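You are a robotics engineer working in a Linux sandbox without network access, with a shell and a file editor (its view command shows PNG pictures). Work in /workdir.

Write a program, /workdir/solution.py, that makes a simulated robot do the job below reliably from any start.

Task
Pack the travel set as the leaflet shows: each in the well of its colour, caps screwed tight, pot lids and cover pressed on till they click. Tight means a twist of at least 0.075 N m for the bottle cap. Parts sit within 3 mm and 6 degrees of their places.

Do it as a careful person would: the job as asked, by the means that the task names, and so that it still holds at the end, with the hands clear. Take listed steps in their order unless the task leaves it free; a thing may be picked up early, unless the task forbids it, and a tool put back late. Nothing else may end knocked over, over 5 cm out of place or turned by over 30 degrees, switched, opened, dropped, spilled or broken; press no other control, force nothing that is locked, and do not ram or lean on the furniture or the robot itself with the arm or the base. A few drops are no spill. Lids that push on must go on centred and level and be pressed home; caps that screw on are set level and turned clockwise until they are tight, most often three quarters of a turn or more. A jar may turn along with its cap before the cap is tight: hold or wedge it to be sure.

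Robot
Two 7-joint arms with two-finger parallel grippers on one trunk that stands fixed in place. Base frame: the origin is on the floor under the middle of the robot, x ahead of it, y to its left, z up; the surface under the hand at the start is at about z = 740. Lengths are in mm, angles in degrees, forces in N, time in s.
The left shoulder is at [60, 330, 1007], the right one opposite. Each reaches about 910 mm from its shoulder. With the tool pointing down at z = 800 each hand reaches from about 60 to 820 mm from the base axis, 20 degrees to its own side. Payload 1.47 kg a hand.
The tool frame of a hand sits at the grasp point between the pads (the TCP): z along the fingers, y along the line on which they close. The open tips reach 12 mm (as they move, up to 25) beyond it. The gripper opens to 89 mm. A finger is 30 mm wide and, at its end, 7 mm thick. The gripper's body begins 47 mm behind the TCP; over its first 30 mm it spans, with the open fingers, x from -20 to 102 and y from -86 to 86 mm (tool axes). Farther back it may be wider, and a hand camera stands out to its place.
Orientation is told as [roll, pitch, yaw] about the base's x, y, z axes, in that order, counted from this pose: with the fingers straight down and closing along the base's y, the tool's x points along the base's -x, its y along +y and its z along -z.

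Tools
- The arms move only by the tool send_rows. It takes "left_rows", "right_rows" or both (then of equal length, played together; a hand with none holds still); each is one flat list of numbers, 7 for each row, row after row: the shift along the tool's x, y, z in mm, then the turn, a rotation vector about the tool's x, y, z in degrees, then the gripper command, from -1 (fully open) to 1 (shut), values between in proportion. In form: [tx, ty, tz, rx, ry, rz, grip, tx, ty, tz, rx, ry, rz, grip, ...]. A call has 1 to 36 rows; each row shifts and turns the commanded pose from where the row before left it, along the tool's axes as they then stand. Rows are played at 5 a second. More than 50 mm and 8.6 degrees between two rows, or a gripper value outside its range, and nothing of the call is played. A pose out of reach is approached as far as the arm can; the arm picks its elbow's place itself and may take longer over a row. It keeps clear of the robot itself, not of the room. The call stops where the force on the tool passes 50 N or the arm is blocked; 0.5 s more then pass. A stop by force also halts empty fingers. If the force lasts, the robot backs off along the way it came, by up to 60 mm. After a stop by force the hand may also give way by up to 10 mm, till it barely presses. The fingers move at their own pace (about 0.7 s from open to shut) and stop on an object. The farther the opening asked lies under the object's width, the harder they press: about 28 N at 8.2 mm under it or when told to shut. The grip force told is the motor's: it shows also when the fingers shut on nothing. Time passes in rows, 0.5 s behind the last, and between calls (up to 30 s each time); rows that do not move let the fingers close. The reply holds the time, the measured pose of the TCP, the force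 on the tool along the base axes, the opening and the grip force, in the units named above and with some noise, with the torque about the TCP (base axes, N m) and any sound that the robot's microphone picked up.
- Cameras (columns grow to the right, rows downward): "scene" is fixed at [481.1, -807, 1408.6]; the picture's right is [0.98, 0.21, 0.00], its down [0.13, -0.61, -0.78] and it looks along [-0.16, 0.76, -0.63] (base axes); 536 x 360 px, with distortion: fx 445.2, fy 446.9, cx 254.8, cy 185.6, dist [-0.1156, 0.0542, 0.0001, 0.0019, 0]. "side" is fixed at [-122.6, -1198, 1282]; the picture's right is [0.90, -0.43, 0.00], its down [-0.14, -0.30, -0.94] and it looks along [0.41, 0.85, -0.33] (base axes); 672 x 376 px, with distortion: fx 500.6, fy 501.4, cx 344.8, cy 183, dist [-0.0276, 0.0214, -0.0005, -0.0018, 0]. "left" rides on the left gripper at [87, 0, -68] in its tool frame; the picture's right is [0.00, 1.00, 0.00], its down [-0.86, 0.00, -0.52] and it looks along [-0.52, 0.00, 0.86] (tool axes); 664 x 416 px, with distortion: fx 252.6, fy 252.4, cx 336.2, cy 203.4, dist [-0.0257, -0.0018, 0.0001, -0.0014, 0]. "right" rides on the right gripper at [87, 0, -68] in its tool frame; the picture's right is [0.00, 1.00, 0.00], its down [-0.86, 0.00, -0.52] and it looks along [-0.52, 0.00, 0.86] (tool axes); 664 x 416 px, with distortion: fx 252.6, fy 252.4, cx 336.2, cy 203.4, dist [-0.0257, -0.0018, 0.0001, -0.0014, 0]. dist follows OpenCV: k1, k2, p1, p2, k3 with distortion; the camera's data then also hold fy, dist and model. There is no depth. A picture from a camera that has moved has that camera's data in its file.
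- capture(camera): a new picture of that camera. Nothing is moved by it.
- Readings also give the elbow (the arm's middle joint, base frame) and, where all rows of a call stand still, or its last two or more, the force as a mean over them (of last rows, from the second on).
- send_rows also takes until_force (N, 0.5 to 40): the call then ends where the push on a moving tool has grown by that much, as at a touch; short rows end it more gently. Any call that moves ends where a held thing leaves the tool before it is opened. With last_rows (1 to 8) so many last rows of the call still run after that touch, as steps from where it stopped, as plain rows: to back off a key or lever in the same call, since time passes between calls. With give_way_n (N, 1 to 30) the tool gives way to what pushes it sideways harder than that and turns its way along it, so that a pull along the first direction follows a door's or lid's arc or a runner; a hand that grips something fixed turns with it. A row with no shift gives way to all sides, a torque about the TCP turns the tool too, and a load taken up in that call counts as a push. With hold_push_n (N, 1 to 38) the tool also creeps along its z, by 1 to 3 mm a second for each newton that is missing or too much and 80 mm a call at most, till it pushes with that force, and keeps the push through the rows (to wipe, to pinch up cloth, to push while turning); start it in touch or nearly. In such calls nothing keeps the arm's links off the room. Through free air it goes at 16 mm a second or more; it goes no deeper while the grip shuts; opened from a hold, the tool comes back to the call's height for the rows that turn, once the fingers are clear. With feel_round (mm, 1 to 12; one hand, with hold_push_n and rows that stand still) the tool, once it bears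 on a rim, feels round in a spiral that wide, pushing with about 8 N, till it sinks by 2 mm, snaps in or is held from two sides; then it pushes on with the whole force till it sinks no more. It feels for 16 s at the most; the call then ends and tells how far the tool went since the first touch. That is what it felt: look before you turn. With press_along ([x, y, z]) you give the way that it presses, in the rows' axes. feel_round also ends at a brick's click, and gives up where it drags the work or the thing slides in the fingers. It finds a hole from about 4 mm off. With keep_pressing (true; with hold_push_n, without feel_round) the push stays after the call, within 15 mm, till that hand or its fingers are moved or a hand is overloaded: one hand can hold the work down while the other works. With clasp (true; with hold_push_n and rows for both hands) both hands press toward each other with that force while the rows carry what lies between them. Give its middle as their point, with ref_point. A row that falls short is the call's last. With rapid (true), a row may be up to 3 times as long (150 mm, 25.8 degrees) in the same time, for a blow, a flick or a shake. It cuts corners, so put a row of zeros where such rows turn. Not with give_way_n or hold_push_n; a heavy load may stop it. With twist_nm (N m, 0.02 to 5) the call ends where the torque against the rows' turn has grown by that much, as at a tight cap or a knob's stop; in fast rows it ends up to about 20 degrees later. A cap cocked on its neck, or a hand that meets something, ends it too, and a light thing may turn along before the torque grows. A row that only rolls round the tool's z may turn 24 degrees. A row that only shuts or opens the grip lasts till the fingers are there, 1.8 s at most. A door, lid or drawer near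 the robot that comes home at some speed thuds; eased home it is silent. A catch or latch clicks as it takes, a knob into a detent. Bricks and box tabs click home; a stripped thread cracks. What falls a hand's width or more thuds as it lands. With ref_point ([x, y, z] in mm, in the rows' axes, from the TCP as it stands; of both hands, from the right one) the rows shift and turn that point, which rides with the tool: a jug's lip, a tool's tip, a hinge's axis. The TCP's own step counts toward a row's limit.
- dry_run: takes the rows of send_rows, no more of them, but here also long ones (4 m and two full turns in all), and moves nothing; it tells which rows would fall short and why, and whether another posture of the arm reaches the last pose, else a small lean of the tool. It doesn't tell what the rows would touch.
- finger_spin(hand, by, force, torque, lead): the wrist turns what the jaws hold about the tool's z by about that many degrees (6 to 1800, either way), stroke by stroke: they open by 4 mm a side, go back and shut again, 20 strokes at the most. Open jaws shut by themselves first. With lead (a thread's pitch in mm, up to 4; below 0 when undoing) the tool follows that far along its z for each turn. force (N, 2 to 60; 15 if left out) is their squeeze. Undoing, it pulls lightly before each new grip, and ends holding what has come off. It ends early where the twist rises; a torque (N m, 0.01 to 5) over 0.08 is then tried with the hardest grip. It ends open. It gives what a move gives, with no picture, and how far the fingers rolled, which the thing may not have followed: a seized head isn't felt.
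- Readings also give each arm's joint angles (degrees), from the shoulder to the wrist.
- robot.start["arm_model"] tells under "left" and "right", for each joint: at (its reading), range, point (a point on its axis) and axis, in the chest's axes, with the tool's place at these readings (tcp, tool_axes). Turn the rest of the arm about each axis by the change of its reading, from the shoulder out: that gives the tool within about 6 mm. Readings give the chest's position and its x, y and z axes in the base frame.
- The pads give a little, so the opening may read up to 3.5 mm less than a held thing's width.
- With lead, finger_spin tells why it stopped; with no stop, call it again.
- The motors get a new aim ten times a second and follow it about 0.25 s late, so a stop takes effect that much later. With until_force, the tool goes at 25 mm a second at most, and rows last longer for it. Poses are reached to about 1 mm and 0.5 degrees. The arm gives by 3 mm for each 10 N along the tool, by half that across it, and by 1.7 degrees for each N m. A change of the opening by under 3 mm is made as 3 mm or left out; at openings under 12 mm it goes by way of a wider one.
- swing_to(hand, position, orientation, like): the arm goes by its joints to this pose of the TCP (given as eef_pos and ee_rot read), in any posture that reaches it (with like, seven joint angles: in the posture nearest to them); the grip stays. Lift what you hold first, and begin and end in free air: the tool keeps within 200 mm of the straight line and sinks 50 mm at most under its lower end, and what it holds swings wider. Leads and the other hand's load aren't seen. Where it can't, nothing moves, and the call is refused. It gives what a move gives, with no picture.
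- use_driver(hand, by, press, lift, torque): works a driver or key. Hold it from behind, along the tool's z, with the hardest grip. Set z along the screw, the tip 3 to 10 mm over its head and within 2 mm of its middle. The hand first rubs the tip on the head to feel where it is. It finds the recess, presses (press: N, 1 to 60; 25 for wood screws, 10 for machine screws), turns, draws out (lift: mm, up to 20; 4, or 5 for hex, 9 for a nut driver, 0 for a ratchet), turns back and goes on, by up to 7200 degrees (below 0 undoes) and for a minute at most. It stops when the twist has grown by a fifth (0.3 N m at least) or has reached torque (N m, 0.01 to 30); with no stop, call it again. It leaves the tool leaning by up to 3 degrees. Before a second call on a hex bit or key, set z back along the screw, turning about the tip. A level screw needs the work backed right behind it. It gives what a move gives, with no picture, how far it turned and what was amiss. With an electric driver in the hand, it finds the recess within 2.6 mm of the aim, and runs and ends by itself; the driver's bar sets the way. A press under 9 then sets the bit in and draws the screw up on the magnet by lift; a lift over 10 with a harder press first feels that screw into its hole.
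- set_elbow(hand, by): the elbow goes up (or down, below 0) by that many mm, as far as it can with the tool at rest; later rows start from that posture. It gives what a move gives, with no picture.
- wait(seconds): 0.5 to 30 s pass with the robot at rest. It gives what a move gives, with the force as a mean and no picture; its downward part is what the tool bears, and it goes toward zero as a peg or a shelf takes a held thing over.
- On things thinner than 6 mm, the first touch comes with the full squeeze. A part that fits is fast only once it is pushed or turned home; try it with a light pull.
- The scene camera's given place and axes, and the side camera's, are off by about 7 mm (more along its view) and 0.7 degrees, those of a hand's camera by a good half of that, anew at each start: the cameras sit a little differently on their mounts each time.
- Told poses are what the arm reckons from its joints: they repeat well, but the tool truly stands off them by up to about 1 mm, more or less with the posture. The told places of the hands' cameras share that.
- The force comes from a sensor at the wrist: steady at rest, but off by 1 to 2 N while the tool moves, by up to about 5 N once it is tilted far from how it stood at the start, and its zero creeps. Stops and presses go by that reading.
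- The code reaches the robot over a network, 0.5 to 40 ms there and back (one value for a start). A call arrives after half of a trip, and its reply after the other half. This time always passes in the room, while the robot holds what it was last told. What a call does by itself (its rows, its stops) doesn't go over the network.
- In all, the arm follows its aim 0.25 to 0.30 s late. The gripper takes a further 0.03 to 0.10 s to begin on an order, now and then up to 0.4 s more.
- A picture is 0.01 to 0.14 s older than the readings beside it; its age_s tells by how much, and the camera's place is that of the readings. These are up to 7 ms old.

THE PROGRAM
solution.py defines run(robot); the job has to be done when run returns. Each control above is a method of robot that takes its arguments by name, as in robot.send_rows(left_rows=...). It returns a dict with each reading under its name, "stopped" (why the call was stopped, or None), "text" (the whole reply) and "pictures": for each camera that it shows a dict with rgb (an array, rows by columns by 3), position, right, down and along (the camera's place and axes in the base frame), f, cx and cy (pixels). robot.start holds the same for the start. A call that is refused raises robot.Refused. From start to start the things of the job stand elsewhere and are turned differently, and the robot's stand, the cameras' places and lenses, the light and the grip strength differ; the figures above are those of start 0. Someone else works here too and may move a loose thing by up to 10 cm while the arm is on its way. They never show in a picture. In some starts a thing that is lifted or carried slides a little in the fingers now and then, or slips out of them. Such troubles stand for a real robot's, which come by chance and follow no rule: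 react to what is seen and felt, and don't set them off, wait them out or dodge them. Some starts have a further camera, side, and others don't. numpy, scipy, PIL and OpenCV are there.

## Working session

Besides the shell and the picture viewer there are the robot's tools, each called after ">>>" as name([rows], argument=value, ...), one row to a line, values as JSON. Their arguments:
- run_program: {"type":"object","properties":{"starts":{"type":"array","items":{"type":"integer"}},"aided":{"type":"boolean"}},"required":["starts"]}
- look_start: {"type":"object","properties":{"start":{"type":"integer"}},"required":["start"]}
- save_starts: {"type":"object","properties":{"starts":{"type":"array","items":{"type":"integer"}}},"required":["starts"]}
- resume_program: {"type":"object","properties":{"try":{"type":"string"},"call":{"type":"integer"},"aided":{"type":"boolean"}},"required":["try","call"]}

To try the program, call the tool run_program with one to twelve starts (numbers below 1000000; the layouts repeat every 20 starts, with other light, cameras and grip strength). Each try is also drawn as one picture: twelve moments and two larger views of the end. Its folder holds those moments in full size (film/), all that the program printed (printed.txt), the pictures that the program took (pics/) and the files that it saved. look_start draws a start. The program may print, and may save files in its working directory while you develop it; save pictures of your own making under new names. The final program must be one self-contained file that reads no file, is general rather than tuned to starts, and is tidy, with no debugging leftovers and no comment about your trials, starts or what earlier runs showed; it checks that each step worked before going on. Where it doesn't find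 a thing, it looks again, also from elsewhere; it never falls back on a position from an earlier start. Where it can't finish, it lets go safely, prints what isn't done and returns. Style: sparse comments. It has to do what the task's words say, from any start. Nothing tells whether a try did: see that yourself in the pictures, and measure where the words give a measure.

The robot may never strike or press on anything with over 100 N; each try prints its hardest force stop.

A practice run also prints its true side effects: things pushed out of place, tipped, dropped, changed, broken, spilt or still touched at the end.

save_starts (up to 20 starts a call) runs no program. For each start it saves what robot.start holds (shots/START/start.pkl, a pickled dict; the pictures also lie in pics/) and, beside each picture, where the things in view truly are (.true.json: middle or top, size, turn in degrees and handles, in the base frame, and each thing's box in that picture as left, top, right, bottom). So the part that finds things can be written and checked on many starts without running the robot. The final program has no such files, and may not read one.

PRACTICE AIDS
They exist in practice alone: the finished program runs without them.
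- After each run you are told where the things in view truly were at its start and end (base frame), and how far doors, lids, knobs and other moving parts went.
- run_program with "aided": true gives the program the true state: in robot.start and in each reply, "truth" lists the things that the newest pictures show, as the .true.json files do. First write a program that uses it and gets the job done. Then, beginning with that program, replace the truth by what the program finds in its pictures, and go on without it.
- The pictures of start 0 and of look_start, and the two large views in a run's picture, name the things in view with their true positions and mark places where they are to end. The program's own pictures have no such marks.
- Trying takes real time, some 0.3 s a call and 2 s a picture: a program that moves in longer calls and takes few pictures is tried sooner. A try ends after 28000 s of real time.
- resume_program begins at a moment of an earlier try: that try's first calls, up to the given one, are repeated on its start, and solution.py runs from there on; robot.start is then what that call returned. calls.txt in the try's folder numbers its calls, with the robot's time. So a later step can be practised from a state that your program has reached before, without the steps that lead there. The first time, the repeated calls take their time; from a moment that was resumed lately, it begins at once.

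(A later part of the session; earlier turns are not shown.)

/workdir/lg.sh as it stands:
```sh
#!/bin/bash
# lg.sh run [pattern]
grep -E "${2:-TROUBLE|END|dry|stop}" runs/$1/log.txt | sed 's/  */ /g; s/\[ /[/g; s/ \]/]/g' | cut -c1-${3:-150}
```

>>> run_program(starts=[21,22,38,23,24,25,26,27,28,31,34], aided=true)

```text
start 21: the program ran to its end; ended at 813 s after 531 calls; force stops 0; side effects: none; picture: runs/029_start21/film.png
truly, at the start (base frame, mm): travel case middle [403.0, -65.0, 758.0], turned -90.0 degrees; travel bottle middle [298.0, -187.0, 780.0], turned -151.0 degrees; cream pot middle [420.0, 95.0, 761.0], turned -34.0 degrees; travel bottle middle [323.0, -5.0, 780.0], turned -90.0 degrees; cream pot middle [302.0, -262.0, 757.0], turned -62.0 degrees; travel bottle middle [417.0, -277.0, 774.0], turned -121.0 degrees; bottle cap middle [256.0, -42.0, 754.0], turned -105.0 degrees; pot lid middle [333.0, 96.0, 750.0], turned -23.0 degrees; bottle cap middle [265.0, -128.0, 754.0], turned 126.0 degrees; pot lid middle [258.0, 113.0, 746.0], turned 10.0 degrees; bottle cap middle [240.0, -283.0, 748.0], turned -25.0 degrees; case cover middle [490.0, -65.0, 786.0], turned -90.0 degrees; travel leaflet middle [685.0, -98.0, 873.0], turned -82.0 degrees; folded white t-shirt middle [568.0, -564.0, 770.0], turned -89.0 degrees; folded teal t-shirt middle [574.0, -558.0, 750.0], turned -91.0 degrees; black work board middle [378.0, -65.0, 743.0], turned -90.0 degrees
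truly, at the end (base frame, mm): travel case middle [396.0, -61.0, 758.0], turned -91.0 degrees; travel bottle middle [397.0, 25.0, 786.0], turned -93.0 degrees; cream pot middle [396.0, -19.0, 769.0], turned -92.0 degrees; travel bottle middle [396.0, -61.0, 786.0], turned -93.0 degrees; cream pot middle [395.0, -103.0, 769.0], turned 8.0 degrees; travel bottle middle [396.0, -147.0, 786.0], turned -93.0 degrees; bottle cap middle [397.0, 25.0, 817.0], turned -63.0 degrees; pot lid middle [396.0, -19.0, 786.0], turned -7.0 degrees; bottle cap middle [396.0, -61.0, 817.0], turned 167.0 degrees; pot lid middle [395.0, -103.0, 786.0], turned -11.0 degrees; bottle cap middle [396.0, -147.0, 817.0], turned -42.0 degrees; case cover middle [396.0, -61.0, 792.0], turned -91.0 degrees; yellow t-shirt middle [332.0, -552.0, 763.0], its own corners (two of the hem, then the upper outer ends) [[243.0, -572.0, 742.0], [313.0, -631.0, 755.0], [388.0, -640.0, 751.0], [297.0, -451.0, 741.0]], the middle of its top edge [439.0, -585.0, 754.0], 24% lying open; folded white t-shirt middle [568.0, -564.0, 770.0], turned -89.0 degrees; folded teal t-shirt middle [574.0, -558.0, 750.0], turned -91.0 degrees
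The set is packed.

start 22: the program ran to its end; ended at 835 s after 561 calls; force stops 0; side effects: none; picture: runs/029_start22/film.png
truly, at the start (base frame, mm): travel case middle [403.0, 35.0, 758.0], turned -90.0 degrees; travel bottle middle [279.0, -18.0, 780.0], turned -57.0 degrees; cream pot middle [234.0, 233.0, 757.0], turned 177.0 degrees; travel bottle middle [323.0, 95.0, 780.0], turned -90.0 degrees; cream pot middle [421.0, -199.0, 757.0], turned -25.0 degrees; travel bottle middle [323.0, 35.0, 780.0], turned -90.0 degrees; bottle cap middle [263.0, -157.0, 748.0], turned -79.0 degrees; pot lid middle [234.0, 82.0, 752.0], turned 159.0 degrees; bottle cap middle [260.0, -85.0, 754.0], turned -90.0 degrees; pot lid middle [459.0, 270.0, 746.0], turned 178.0 degrees; bottle cap middle [285.0, 247.0, 748.0], turned -67.0 degrees; case cover middle [497.0, 80.0, 775.0], turned 84.0 degrees; black work board middle [378.0, 35.0, 743.0], turned -90.0 degrees; travel leaflet middle [696.0, 13.0, 873.0], turned -88.0 degrees
truly, at the end (base frame, mm): travel case middle [399.0, 42.0, 758.0], turned -93.0 degrees; travel bottle middle [403.0, 128.0, 786.0], turned -94.0 degrees; cream pot middle [400.0, 86.0, 769.0], turned -161.0 degrees; travel bottle middle [399.0, 42.0, 786.0], turned -95.0 degrees; cream pot middle [396.0, 0.0, 769.0], turned 40.0 degrees; travel bottle middle [395.0, -44.0, 786.0], turned -95.0 degrees; bottle cap middle [403.0, 128.0, 817.0], turned -29.0 degrees; pot lid middle [400.0, 86.0, 786.0], turned 121.0 degrees; bottle cap middle [399.0, 42.0, 817.0], turned -57.0 degrees; pot lid middle [396.0, 0.0, 786.0], turned 106.0 degrees; bottle cap middle [395.0, -44.0, 817.0], turned -26.0 degrees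; case cover middle [399.0, 42.0, 792.0], turned 87.0 degrees; yellow t-shirt middle [332.0, -452.0, 763.0], its own corners (two of the hem, then the upper outer ends) [[243.0, -472.0, 742.0], [313.0, -531.0, 755.0], [387.0, -540.0, 751.0], [297.0, -351.0, 741.0]], the middle of its top edge [439.0, -485.0, 754.0], 24% lying open; folded white t-shirt middle [568.0, -464.0, 770.0], turned -89.0 degrees; folded teal t-shirt middle [574.0, -458.0, 750.0], turned -91.0 degrees
The set is packed.

start 38: the program ran to its end; ended at 875 s after 565 calls; force stops 0; side effects: none; picture: runs/029_start38/film.png
truly, at the start (base frame, mm): travel case middle [403.0, 35.0, 758.0], turned -90.0 degrees; travel bottle middle [333.0, -198.0, 774.0], turned 90.0 degrees; cream pot middle [345.0, 235.0, 757.0], turned -89.0 degrees; travel bottle middle [323.0, 95.0, 780.0], turned -90.0 degrees; cream pot middle [314.0, -57.0, 763.0], turned -59.0 degrees; travel bottle middle [311.0, 20.0, 780.0], turned 118.0 degrees; bottle cap middle [254.0, 222.0, 748.0], turned -133.0 degrees; pot lid middle [246.0, 61.0, 752.0], turned -44.0 degrees; bottle cap middle [229.0, -121.0, 752.0], turned 168.0 degrees; pot lid middle [271.0, 152.0, 752.0], turned 66.0 degrees; bottle cap middle [258.0, -56.0, 754.0], turned -116.0 degrees; case cover middle [490.0, 35.0, 786.0], turned -90.0 degrees; travel leaflet middle [676.0, 119.0, 873.0], turned -95.0 degrees; black work board middle [378.0, 35.0, 743.0], turned -90.0 degrees
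truly, at the end (base frame, mm): travel case middle [399.0, 44.0, 758.0], turned -90.0 degrees; travel bottle middle [398.0, 130.0, 786.0], turned 88.0 degrees; cream pot middle [398.0, 87.0, 769.0], turned -170.0 degrees; travel bottle middle [399.0, 44.0, 786.0], turned -92.0 degrees; cream pot middle [399.0, 1.0, 769.0], turned -24.0 degrees; travel bottle middle [399.0, -42.0, 786.0], turned 88.0 degrees; bottle cap middle [398.0, 130.0, 817.0], turned -116.0 degrees; pot lid middle [398.0, 87.0, 786.0], turned -73.0 degrees; bottle cap middle [399.0, 44.0, 817.0], turned -141.0 degrees; pot lid middle [399.0, 1.0, 786.0], turned 36.0 degrees; bottle cap middle [399.0, -42.0, 817.0], turned -54.0 degrees; case cover middle [399.0, 43.0, 793.0], turned -90.0 degrees; yellow t-shirt middle [332.0, -452.0, 763.0], its own corners (two of the hem, then the upper outer ends) [[243.0, -472.0, 742.0], [313.0, -531.0, 755.0], [387.0, -540.0, 751.0], [297.0, -351.0, 741.0]], the middle of its top edge [439.0, -485.0, 754.0], 24% lying open; folded white t-shirt middle [568.0, -464.0, 770.0], turned -89.0 degrees; folded teal t-shirt middle [574.0, -459.0, 750.0], turned -91.0 degrees
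the left arm was stopped on its way
The set is packed.

start 23: the program ran to its end; ended at 826 s after 558 calls; force stops 0; side effects: none; picture: runs/029_start23/film.png
truly, at the start (base frame, mm): travel case middle [455.0, -41.0, 758.0], turned -95.0 degrees; travel bottle middle [370.0, -93.0, 780.0], turned -95.0 degrees; cream pot middle [374.0, 213.0, 757.0], turned 3.0 degrees; travel bottle middle [383.0, -228.0, 774.0], turned 43.0 degrees; cream pot middle [379.0, -156.0, 763.0], turned -95.0 degrees; travel bottle middle [372.0, -6.0, 780.0], turned 9.0 degrees; bottle cap middle [425.0, 209.0, 748.0], turned 1.0 degrees; pot lid middle [498.0, 158.0, 746.0], turned -160.0 degrees; bottle cap middle [289.0, -103.0, 754.0], turned -152.0 degrees; pot lid middle [297.0, 111.0, 751.0], turned 92.0 degrees; bottle cap middle [281.0, -206.0, 748.0], turned -64.0 degrees; case cover middle [542.0, -49.0, 786.0], turned -95.0 degrees; black work board middle [430.0, -38.0, 743.0], turned -95.0 degrees; yellow t-shirt middle [382.0, -502.0, 763.0], its own corners (two of the hem, then the upper outer ends) [[293.0, -522.0, 742.0], [363.0, -581.0, 755.0], [437.0, -590.0, 751.0], [347.0, -401.0, 741.0]], the middle of its top edge [489.0, -535.0, 754.0], 24% lying open; travel leaflet middle [760.0, -69.0, 873.0], turned -107.0 degrees; folded white t-shirt middle [618.0, -514.0, 770.0], turned -89.0 degrees
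truly, at the end (base frame, mm): travel case middle [460.0, -34.0, 758.0], turned -98.0 degrees; travel bottle middle [472.0, 51.0, 786.0], turned -100.0 degrees; cream pot middle [466.0, 9.0, 769.0], turned -71.0 degrees; travel bottle middle [460.0, -34.0, 786.0], turned 80.0 degrees; cream pot middle [453.0, -77.0, 769.0], turned -35.0 degrees; travel bottle middle [448.0, -119.0, 786.0], turned 80.0 degrees; bottle cap middle [472.0, 51.0, 817.0], turned -86.0 degrees; pot lid middle [466.0, 9.0, 786.0], turned 107.0 degrees; bottle cap middle [460.0, -34.0, 817.0], turned -121.0 degrees; pot lid middle [453.0, -77.0, 786.0], turned 62.0 degrees; bottle cap middle [448.0, -119.0, 817.0], turned -38.0 degrees; case cover middle [460.0, -34.0, 792.0], turned -98.0 degrees; yellow t-shirt middle [382.0, -502.0, 763.0], its own corners (two of the hem, then the upper outer ends) [[293.0, -522.0, 742.0], [363.0, -581.0, 755.0], [437.0, -590.0, 751.0], [347.0, -401.0, 741.0]], the middle of its top edge [489.0, -535.0, 754.0], 24% lying open; folded white t-shirt middle [618.0, -514.0, 770.0], turned -89.0 degrees; folded teal t-shirt middle [624.0, -508.0, 750.0], turned -91.0 degrees
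the purple lid slid in the fingers
The set is packed.

start 24: the program ran to its end; ended at 985 s after 654 calls; force stops 0; side effects: none; picture: runs/029_start24/film.png
truly, at the start (base frame, mm): travel case middle [453.0, -15.0, 758.0], turned -90.0 degrees; travel bottle middle [360.0, -116.0, 780.0], turned -12.0 degrees; cream pot middle [361.0, 208.0, 757.0], turned 84.0 degrees; travel bottle middle [381.0, 7.0, 780.0], turned 101.0 degrees; cream pot middle [464.0, -176.0, 761.0], turned -150.0 degrees; travel bottle middle [428.0, -263.0, 774.0], turned -53.0 degrees; bottle cap middle [466.0, 132.0, 754.0], turned 49.0 degrees; pot lid middle [293.0, 13.0, 752.0], turned -114.0 degrees; bottle cap middle [310.0, -135.0, 754.0], turned -90.0 degrees; pot lid middle [278.0, 136.0, 749.0], turned 174.0 degrees; bottle cap middle [276.0, -79.0, 752.0], turned -122.0 degrees; case cover middle [540.0, -15.0, 786.0], turned -90.0 degrees; black work board middle [428.0, -15.0, 743.0], turned -90.0 degrees; travel leaflet middle [728.0, -105.0, 873.0], turned -93.0 degrees
truly, at the end (base frame, mm): travel case middle [462.0, -11.0, 758.0], turned -89.0 degrees; travel bottle middle [461.0, 75.0, 786.0], turned -92.0 degrees; cream pot middle [461.0, 33.0, 769.0], turned 47.0 degrees; travel bottle middle [462.0, -10.0, 786.0], turned 88.0 degrees; cream pot middle [462.0, -53.0, 769.0], turned -77.0 degrees; travel bottle middle [463.0, -96.0, 786.0], turned -92.0 degrees; bottle cap middle [461.0, 75.0, 817.0], turned 28.0 degrees; pot lid middle [461.0, 33.0, 786.0], turned -148.0 degrees; bottle cap middle [462.0, -10.0, 817.0], turned -154.0 degrees; pot lid middle [462.0, -53.0, 786.0], turned -130.0 degrees; bottle cap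 middle [463.0, -96.0, 817.0], turned 5.0 degrees; case cover middle [462.0, -11.0, 792.0], turned -89.0 degrees; yellow t-shirt middle [382.0, -502.0, 763.0], its own corners (two of the hem, then the upper outer ends) [[293.0, -522.0, 742.0], [363.0, -581.0, 755.0], [437.0, -590.0, 751.0], [347.0, -401.0, 741.0]], the middle of its top edge [489.0, -535.0, 754.0], 24% lying open; folded white t-shirt middle [618.0, -514.0, 770.0], turned -89.0 degrees; folded teal t-shirt middle [624.0, -508.0, 750.0], turned -91.0 degrees
the fingers missed the blue cap
the yellow pot slid in the fingers
The set is packed.

start 25: the program ran to its end; ended at 859 s after 566 calls; force stops 0; side effects: none; picture: runs/029_start25/film.png
truly, at the start (base frame, mm): travel case middle [453.0, -115.0, 758.0], turned -90.0 degrees; travel bottle middle [358.0, -330.0, 774.0], turned 98.0 degrees; cream pot middle [342.0, 96.0, 757.0], turned -135.0 degrees; travel bottle middle [377.0, -179.0, 780.0], turned -139.0 degrees; cream pot middle [477.0, -367.0, 757.0], turned 154.0 degrees; travel bottle middle [373.0, -115.0, 780.0], turned -90.0 degrees; bottle cap middle [369.0, 19.0, 754.0], turned -35.0 degrees; pot lid middle [301.0, -155.0, 752.0], turned 151.0 degrees; bottle cap middle [284.0, -245.0, 754.0], turned -117.0 degrees; pot lid middle [310.0, -55.0, 752.0], turned -90.0 degrees; bottle cap middle [381.0, -43.0, 754.0], turned -61.0 degrees; case cover middle [565.0, -161.0, 775.0], turned -83.0 degrees; yellow t-shirt middle [382.0, -602.0, 763.0], its own corners (two of the hem, then the upper outer ends) [[293.0, -622.0, 742.0], [363.0, -681.0, 755.0], [437.0, -690.0, 751.0], [347.0, -501.0, 741.0]], the middle of its top edge [489.0,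 -635.0, 754.0], 24% lying open; folded white t-shirt middle [618.0, -614.0, 770.0], turned -89.0 degrees; black work board middle [428.0, -115.0, 743.0], turned -90.0 degrees; folded teal t-shirt middle [624.0, -609.0, 750.0], turned -91.0 degrees
truly, at the end (base frame, mm): travel case middle [456.0, -111.0, 758.0], turned -91.0 degrees; travel bottle middle [458.0, -25.0, 786.0], turned 86.0 degrees; cream pot middle [457.0, -68.0, 769.0], turned 178.0 degrees; travel bottle middle [456.0, -111.0, 786.0], turned -94.0 degrees; cream pot middle [455.0, -154.0, 769.0], turned -118.0 degrees; travel bottle middle [454.0, -197.0, 786.0], turned -93.0 degrees; bottle cap middle [458.0, -25.0, 817.0], turned 14.0 degrees; pot lid middle [457.0, -68.0, 786.0], turned -149.0 degrees; bottle cap middle [456.0, -111.0, 817.0], turned -146.0 degrees; pot lid middle [455.0, -154.0, 786.0], turned -44.0 degrees; bottle cap middle [454.0, -197.0, 817.0], turned -119.0 degrees; case cover middle [456.0, -111.0, 792.0], turned 89.0 degrees; yellow t-shirt middle [382.0, -602.0, 763.0], its own corners (two of the hem, then the upper outer ends) [[293.0, -622.0, 742.0], [363.0, -681.0, 755.0], [437.0, -690.0, 751.0], [347.0, -501.0, 741.0]], the middle of its top edge [489.0, -635.0, 754.0], 24% lying open; folded white t-shirt middle [618.0, -614.0, 770.0], turned -89.0 degrees; folded teal t-shirt middle [624.0, -609.0, 750.0], turned -91.0 degrees
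The set is packed.

start 26: the program ran to its end; ended at 792 s after 515 calls; force stops 0; side effects: none; picture: runs/029_start26/film.png
truly, at the start (base frame, mm): travel case middle [403.0, -65.0, 758.0], turned -90.0 degrees; travel bottle middle [367.0, -258.0, 774.0], turned 112.0 degrees; cream pot middle [328.0, 70.0, 763.0], turned -117.0 degrees; travel bottle middle [309.0, -131.0, 780.0], turned 93.0 degrees; cream pot middle [431.0, -214.0, 763.0], turned 12.0 degrees; travel bottle middle [323.0, -65.0, 780.0], turned -90.0 degrees; bottle cap middle [296.0, 151.0, 748.0], turned -170.0 degrees; pot lid middle [237.0, -94.0, 752.0], turned 150.0 degrees; bottle cap middle [259.0, -197.0, 754.0], turned -111.0 degrees; pot lid middle [260.0, -5.0, 752.0], turned -90.0 degrees; bottle cap middle [249.0, 143.0, 748.0], turned -60.0 degrees; case cover middle [490.0, -65.0, 786.0], turned -90.0 degrees; travel leaflet middle [640.0, -12.0, 873.0], turned -89.0 degrees; black work board middle [378.0, -65.0, 743.0], turned -90.0 degrees
truly, at the end (base frame, mm): travel case middle [405.0, -65.0, 758.0], turned -92.0 degrees; travel bottle middle [409.0, 21.0, 786.0], turned 85.0 degrees; cream pot middle [406.0, -22.0, 769.0], turned -119.0 degrees; travel bottle middle [405.0, -65.0, 786.0], turned 85.0 degrees; cream pot middle [403.0, -107.0, 769.0], turned 28.0 degrees; travel bottle middle [402.0, -150.0, 786.0], turned -95.0 degrees; bottle cap middle [409.0, 21.0, 817.0], turned 122.0 degrees; pot lid middle [406.0, -22.0, 786.0], turned -169.0 degrees; bottle cap middle [405.0, -65.0, 817.0], turned -138.0 degrees; pot lid middle [403.0, -107.0, 786.0], turned -61.0 degrees; bottle cap middle [402.0, -150.0, 817.0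], turned -104.0 degrees; case cover middle [405.0, -65.0, 792.0], turned -92.0 degrees; yellow t-shirt middle [332.0, -552.0, 763.0], its own corners (two of the hem, then the upper outer ends) [[243.0, -572.0, 742.0], [313.0, -631.0, 755.0], [388.0, -640.0, 751.0], [297.0, -451.0, 741.0]], the middle of its top edge [439.0, -585.0, 754.0], 24% lying open
The set is packed.

start 27: the program ran to its end; ended at 827 s after 534 calls; force stops 0; side effects: none; picture: runs/029_start27/film.png
truly, at the start (base frame, mm): travel case middle [405.0, 69.0, 758.0], turned -86.0 degrees; travel bottle middle [315.0, -14.0, 780.0], turned -169.0 degrees; cream pot middle [247.0, 182.0, 763.0], turned 83.0 degrees; travel bottle middle [323.0, 95.0, 780.0], turned -90.0 degrees; cream pot middle [393.0, -149.0, 757.0], turned 157.0 degrees; travel bottle middle [323.0, 35.0, 780.0], turned -90.0 degrees; bottle cap middle [259.0, -64.0, 754.0], turned 96.0 degrees; pot lid middle [248.0, 247.0, 746.0], turned -10.0 degrees; bottle cap middle [245.0, -201.0, 748.0], turned -36.0 degrees; pot lid middle [237.0, 102.0, 752.0], turned 33.0 degrees; bottle cap middle [357.0, 241.0, 748.0], turned -61.0 degrees; case cover middle [490.0, 35.0, 786.0], turned -90.0 degrees; black work board middle [378.0, 35.0, 743.0], turned -90.0 degrees; travel leaflet middle [696.0, -48.0, 873.0], turned -78.0 degrees
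truly, at the end (base frame, mm): travel case middle [403.0, 70.0, 758.0], turned -89.0 degrees; travel bottle middle [402.0, 155.0, 786.0], turned -90.0 degrees; cream pot middle [402.0, 112.0, 769.0], turned 101.0 degrees; travel bottle middle [403.0, 70.0, 786.0], turned -91.0 degrees; cream pot middle [404.0, 27.0, 769.0], turned -119.0 degrees; travel bottle middle [405.0, -16.0, 786.0], turned -91.0 degrees; bottle cap middle [402.0, 155.0, 817.0], turned 141.0 degrees; pot lid middle [402.0, 112.0, 786.0], turned 7.0 degrees; bottle cap middle [403.0, 70.0, 817.0], turned -50.0 degrees; pot lid middle [404.0, 27.0, 786.0], turned -6.0 degrees; bottle cap middle [405.0, -16.0, 817.0], turned -150.0 degrees; case cover middle [403.0, 70.0, 792.0], turned -89.0 degrees; yellow t-shirt middle [332.0, -452.0, 763.0], its own corners (two of the hem, then the upper outer ends) [[243.0, -472.0, 742.0], [313.0, -531.0, 755.0], [387.0, -540.0, 751.0], [297.0, -351.0, 741.0]], the middle of its top edge [439.0, -485.0, 754.0], 24% lying open; folded white t-shirt middle [568.0, -464.0, 770.0], turned -89.0 degrees; folded teal t-shirt middle [574.0, -458.0, 750.0], turned -91.0 degrees
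The set is packed.

start 28: the program ran to its end; ended at 1909 s after 1411 calls; force stops 0; side effects: none; picture: runs/029_start28/film.png
truly, at the start (base frame, mm): travel case middle [453.0, -65.0, 758.0], turned -90.0 degrees; travel bottle middle [496.0, -286.0, 774.0], turned 93.0 degrees; cream pot middle [355.0, 12.0, 763.0], turned -76.0 degrees; travel bottle middle [341.0, -112.0, 780.0], turned 81.0 degrees; cream pot middle [343.0, -202.0, 763.0], turned 111.0 degrees; travel bottle middle [400.0, -279.0, 774.0], turned 34.0 degrees; bottle cap middle [289.0, -283.0, 748.0], turned -179.0 degrees; pot lid middle [313.0, 146.0, 746.0], turned -21.0 degrees; bottle cap middle [294.0, -187.0, 754.0], turned 93.0 degrees; pot lid middle [302.0, -16.0, 752.0], turned 87.0 degrees; bottle cap middle [444.0, 142.0, 748.0], turned -112.0 degrees; case cover middle [562.0, -33.0, 775.0], turned 91.0 degrees; black work board middle [428.0, -65.0, 743.0], turned -90.0 degrees; travel leaflet middle [767.0, -61.0, 873.0], turned -84.0 degrees; yellow t-shirt middle [382.0, -552.0, 763.0], its own corners (two of the hem, then the upper outer ends) [[293.0, -572.0, 742.0], [363.0, -631.0, 755.0], [438.0, -640.0, 751.0], [347.0, -451.0, 741.0]], the middle of its top edge [489.0, -585.0, 754.0], 24% lying open; folded white t-shirt middle [618.0, -564.0, 770.0], turned -89.0 degrees
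truly, at the end (base frame, mm): travel case middle [551.0, 28.0, 758.0], turned -41.0 degrees; travel bottle middle [487.0, 85.0, 786.0], turned 139.0 degrees; cream pot middle [519.0, 57.0, 769.0], turned -84.0 degrees; travel bottle middle [551.0, 29.0, 786.0], turned 138.0 degrees; cream pot middle [583.0, 1.0, 769.0], turned -141.0 degrees; travel bottle middle [616.0, -28.0, 786.0], turned 139.0 degrees; bottle cap middle [487.0, 85.0, 817.0], turned -149.0 degrees; pot lid middle [519.0, 57.0, 786.0], turned -27.0 degrees; bottle cap middle [551.0, 29.0, 817.0], turned -137.0 degrees; pot lid middle [583.0, 1.0, 786.0], turned 170.0 degrees; bottle cap middle [616.0, -28.0, 817.0], turned -127.0 degrees; case cover middle [369.0, -65.0, 786.0], turned 90.0 degrees; yellow t-shirt middle [382.0, -552.0, 763.0], its own corners (two of the hem, then the upper outer ends) [[293.0, -572.0, 742.0], [363.0, -631.0, 755.0], [438.0, -640.0, 751.0], [347.0, -451.0, 741.0]], the middle of its top edge [489.0, -585.0, 754.0], 24% lying open; folded white t-shirt middle [618.0, -564.0, 770.0], turned -89.0 degrees; folded teal t-shirt middle [624.0, -558.0, 750.0], turned -91.0 degrees
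the case was lost from view
the case was lost from view
the cover slipped out of the fingers
the cover slipped out of the fingers
the cover slipped out of the fingers
the case was lost from view
the case was lost from view
gave up on the cover
Not done: cover

start 31: the program ran to its end; ended at 1217 s after 781 calls; force stops 0; side effects: none; picture: runs/029_start31/film.png
truly, at the start (base frame, mm): travel case middle [403.0, -121.0, 758.0], turned -89.0 degrees; travel bottle middle [415.0, -342.0, 774.0], turned -42.0 degrees; cream pot middle [264.0, 90.0, 757.0], turned 128.0 degrees; travel bottle middle [332.0, -143.0, 780.0], turned -96.0 degrees; cream pot middle [300.0, -335.0, 757.0], turned 95.0 degrees; travel bottle middle [428.0, -269.0, 780.0], turned -106.0 degrees; bottle cap middle [241.0, -6.0, 754.0], turned -14.0 degrees; pot lid middle [406.0, 109.0, 746.0], turned -1.0 degrees; bottle cap middle [258.0, -212.0, 754.0], turned 32.0 degrees; pot lid middle [403.0, 32.0, 751.0], turned -83.0 degrees; bottle cap middle [322.0, -3.0, 754.0], turned -107.0 degrees; case cover middle [490.0, -120.0, 786.0], turned -89.0 degrees; black work board middle [378.0, -121.0, 743.0], turned -89.0 degrees; travel leaflet middle [669.0, -35.0, 873.0], turned -87.0 degrees
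truly, at the end (base frame, mm): travel case middle [403.0, -128.0, 758.0], turned -89.0 degrees; travel bottle middle [401.0, -42.0, 786.0], turned 89.0 degrees; cream pot middle [401.0, -85.0, 769.0], turned 83.0 degrees; travel bottle middle [403.0, -128.0, 786.0], turned -91.0 degrees; cream pot middle [403.0, -172.0, 769.0], turned -167.0 degrees; travel bottle middle [404.0, -214.0, 786.0], turned -91.0 degrees; bottle cap middle [401.0, -42.0, 817.0], turned 25.0 degrees; pot lid middle [401.0, -85.0, 786.0], turned -54.0 degrees; bottle cap middle [403.0, -129.0, 817.0], turned 10.0 degrees; pot lid middle [403.0, -172.0, 786.0], turned -110.0 degrees; bottle cap middle [404.0, -214.0, 817.0], turned -123.0 degrees; case cover middle [403.0, -128.0, 792.0], turned -89.0 degrees; yellow t-shirt middle [332.0, -602.0, 763.0], its own corners (two of the hem, then the upper outer ends) [[243.0, -622.0, 742.0], [313.0, -681.0, 755.0], [388.0, -690.0, 751.0], [297.0, -501.0, 741.0]], the middle of its top edge [439.0, -635.0, 754.0], 24% lying open; folded white t-shirt middle [568.0, -614.0, 770.0], turned -89.0 degrees; folded teal t-shirt middle [575.0, -608.0, 750.0], turned -91.0 degrees
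the purple pot isn't where it was
the purple pot isn't where it was
the purple pot isn't where it was
the purple pot isn't where it was
something is in the way of the cover
The set is packed.

start 34: the program ran to its end; ended at 1126 s after 725 calls; force stops 0; side effects: none; picture: runs/029_start34/film.png
truly, at the start (base frame, mm): travel case middle [453.0, -115.0, 758.0], turned -90.0 degrees; travel bottle middle [377.0, -90.0, 780.0], turned 7.0 degrees; cream pot middle [302.0, -114.0, 763.0], turned 51.0 degrees; travel bottle middle [318.0, -181.0, 780.0], turned 178.0 degrees; cream pot middle [340.0, -237.0, 763.0], turned -180.0 degrees; travel bottle middle [339.0, -312.0, 774.0], turned 102.0 degrees; bottle cap middle [318.0, 41.0, 753.0], turned 47.0 degrees; pot lid middle [519.0, 42.0, 750.0], turned 66.0 degrees; bottle cap middle [278.0, -236.0, 753.0], turned 119.0 degrees; pot lid middle [474.0, 135.0, 746.0], turned 132.0 degrees; bottle cap middle [302.0, -57.0, 754.0], turned 129.0 degrees; case cover middle [540.0, -115.0, 786.0], turned -90.0 degrees; black work board middle [428.0, -115.0, 743.0], turned -90.0 degrees; travel leaflet middle [753.0, -68.0, 873.0], turned -95.0 degrees
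truly, at the end (base frame, mm): travel case middle [462.0, -111.0, 758.0], turned -92.0 degrees; travel bottle middle [465.0, -25.0, 786.0], turned 86.0 degrees; cream pot middle [464.0, -68.0, 769.0], turned 99.0 degrees; travel bottle middle [462.0, -111.0, 786.0], turned -94.0 degrees; cream pot middle [461.0, -154.0, 769.0], turned -118.0 degrees; travel bottle middle [459.0, -197.0, 786.0], turned 86.0 degrees; bottle cap middle [465.0, -25.0, 817.0], turned 55.0 degrees; pot lid middle [464.0, -69.0, 787.0], turned 102.0 degrees; bottle cap middle [462.0, -111.0, 817.0], turned 44.0 degrees; pot lid middle [461.0, -154.0, 787.0], turned 72.0 degrees; bottle cap middle [459.0, -197.0, 817.0], turned 164.0 degrees; case cover middle [462.0, -111.0, 792.0], turned -92.0 degrees; yellow t-shirt middle [382.0, -602.0, 763.0], its own corners (two of the hem, then the upper outer ends) [[293.0, -622.0, 742.0], [363.0, -681.0, 755.0], [438.0, -690.0, 751.0], [347.0, -501.0, 741.0]], the middle of its top edge [489.0, -635.0, 754.0], 24% lying open; folded white t-shirt middle [618.0, -614.0, 770.0], turned -89.0 degrees; folded teal t-shirt middle [625.0, -608.0, 750.0], turned -91.0 degrees
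the left arm was stopped on its way
the blue cap slid in the fingers
there is no room round the yellow lid
The set is packed.
```

```bash
cd /workdir; ./lg.sh 029_start28 "." 150 | awk '/PACK cover/{f=1} f' | grep -v "TRUE held" | head -48
```

```text
[464 728s] PACK cover
[479 747s] fit measure_case case 5 [453.4 -58.1 758.] y-91.4 t0.0 d [0.4 -0.2 0.] [0. -0. 0.] s0.93 n990
[479 747s] fit measure_case case 5 [453.4 -58.1 758.] y-91.4 t0.0 d [0.4 -0.2 0.] [0. -0. 0.] s0.94 n993
[479 747s] found cover stage 0 [562.9 -32.5 773.7] y90.7 t89.8 true [563.0, -33.0, 775.0] t90
[482 756s] fit recheck cover 1 [563. -31.9 773.7] y90.7 t89.8 d [0.1 0.6 -0.] [-0. 0. 0.] s0.99 n188
[487 762s] feel hand_over_cover right [563.9 -91.9 799.6] left -0.1 off [-0.6 -0.3] [-0.4 0.3 -0.2]
[488 764s] take cover right w80.8 yaw 91 pitch 0 j7 78.0 [-59.5 0. 26.2]
[497 783s] feel hand_over_cover left [399.6 5.8 954.8] left -1.2 off [-0.4 -0.7] [-1.4 0.3 0.7]
[498 785s] take cover left w58.1 yaw 180 pitch 0 j7 -23.5 [2.6 0. 35.9]
[511 809s] feel set_aside left [338.2 -61.9 823.6] left 1.6 off [0.3 0.7] [-0.3 0.1 1.5]
[518 819s] TRUE new case cover [338.0, -64.0, 786.0] tilt 0
[530 833s] fit measure_case case 5 [452.8 -57.5 758.] y-91.6 t0.0 d [-0.6 0.7 -0.] [0. -0. -0.1] s0.93 n863
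[530 833s] fit measure_case case 5 [452.8 -57.5 758.] y-91.6 t0.0 d [-0.6 0.7 -0.] [0. -0. -0.1] s0.93 n863
[530 833s] found cover stage 0 [337.3 -63.7 785.6] y-90.0 t0.0 true [338.0, -64.0, 786.0] t0
[533 837s] fit recheck cover 1 [337.6 -64.6 785.6] y-90.2 t0.0 d [0.3 -0.9 -0.] [-0. -0. -0.1] s0.91 n191
[538 844s] feel pick right [337.5 -31.9 823.] left 0.7 off [-0.2 0.2] [-0.3 0.3 0.]
[539 846s] take cover right w58.1 yaw -90 pitch 0 j7 -41.4 [-32.5 0. 38.7]
[540 846s] fit learn_hold cover 1 [337.2 -63.8 785.6] y-89.8 t0.1 d [-0.1 -0.3 0.] [-0. -0. -0.] s0.89 n104
[543 849s] TRUE new travel case [499.0, -53.0, 758.0] tilt 0
[543 849s] TRUE new travel bottle [478.0, 31.0, 786.0] tilt 0
[543 849s] TRUE new cream pot [488.0, -11.0, 769.0] tilt 0
[543 849s] TRUE new travel bottle [500.0, -53.0, 786.0] tilt 0
[543 849s] TRUE new cream pot [509.0, -94.0, 769.0] tilt 0
[543 849s] TRUE new travel bottle [519.0, -136.0, 786.0] tilt 0
[543 849s] TRUE new pot lid [488.0, -11.0, 786.0] tilt 0
[543 849s] TRUE new pot lid [509.0, -94.0, 786.0] tilt 0
[543 849s] fit measure_case case 1 [451.2 -57.5 758.] y-89.9 t0.0 d [-1.6 -0.1 -0.] [-0. -0. 1.7] s0.03 n11
[543 849s] fit measure_case case 1 [451.3 -57.3 758.] y-88.4 t0.0 d [-1.5 0.2 -0.] [-0. -0. 3.2] s0.04 n13
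[549 853s] fit measure_case case 2 [452.5 -57.5 758.] y-92.1 t0.0 d [-0.3 -0. -0.] [-0. 0. -0.6] s0.04 n19
[549 853s] fit measure_case case 2 [455.2 -55.8 758.] y-90.4 t0.0 d [2.4 1.7 -0.] [-0. -0. 1.1] s0.05 n24
[549 853s] fit find_case case 2 [603.9 -502. 758.] y-174.0 t0.0 d [-1.1 -6. 0.] [-0. 0. 6.] s0.15 n80
[549 853s] fit measure_case case 2 [603.9 -502. 758.] y-174.0 t0.0 d [0. 0. 0.] [0. 0. 0.] s0.00 n0
[549 853s] fit measure_case case 2 [600.2 -502.4 758.] y-174.2 t0.0 d [-3.8 -0.4 -0.] [0. -0. -0.2] s0.07 n12
[569 875s] fit measure_case case 6 [452.2 -57.1 758.] y-90.2 t0.0 d [-0.7 0.4 -0.] [-0. 0. 1.3] s0.04 n44
[569 875s] fit measure_case case 6 [453.2 -57.7 758.] y-86.3 t0.0 d [0.4 -0.3 0.] [-0. 0. 5.2] s0.06 n65
[569 875s] fit find_case case 6 [498.8 -52.1 758.] y-75.8 t0.0 d [-1.2 -0.1 -0.] [0. -0. 0.2] s0.58 n899
[569 875s] fit measure_case case 6 [498.9 -52.1 758.] y-75.7 t0.0 d [0. -0. -0.] [-0. -0. 0.1] s0.87 n774
[569 875s] fit measure_case case 6 [498.9 -52.1 758.] y-75.7 t0.0 d [0. -0. -0.] [-0. -0. 0.1] s0.87 n772
[574 888s] TRUE new travel case [521.0, -36.0, 758.0] tilt 0
[574 888s] TRUE new cream pot [499.0, 0.0, 769.0] tilt 0
[574 888s] TRUE new travel bottle [517.0, -36.0, 788.0] tilt 10
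[574 888s] TRUE new cream pot [543.0, -73.0, 769.0] tilt 0
[574 888s] TRUE new travel bottle [568.0, -110.0, 788.0] tilt 6
[574 888s] TRUE new pot lid [499.0, 0.0, 786.0] tilt 0
[574 888s] TRUE new pot lid [543.0, -73.0, 786.0] tilt 0
[574 888s] fit measure_case case 1 [499.1 -50.5 758.] y-75.4 t0.0 d [0.3 1.6 0.] [0. 0. 0.4] s0.07 n25
[574 888s] fit measure_case case 1 [500. -46.3 758.] y-74.6 t0.0 d [1.2 5.8 -0.] [-0. 0. 1.1] s0.10 n32
[580 892s] fit measure_case case 2 [498.6 -49.5 758.] y-76.1 t0.0 d [-0.3 2.6 0.] [-0. -0. -0.4] s0.08 n35
```

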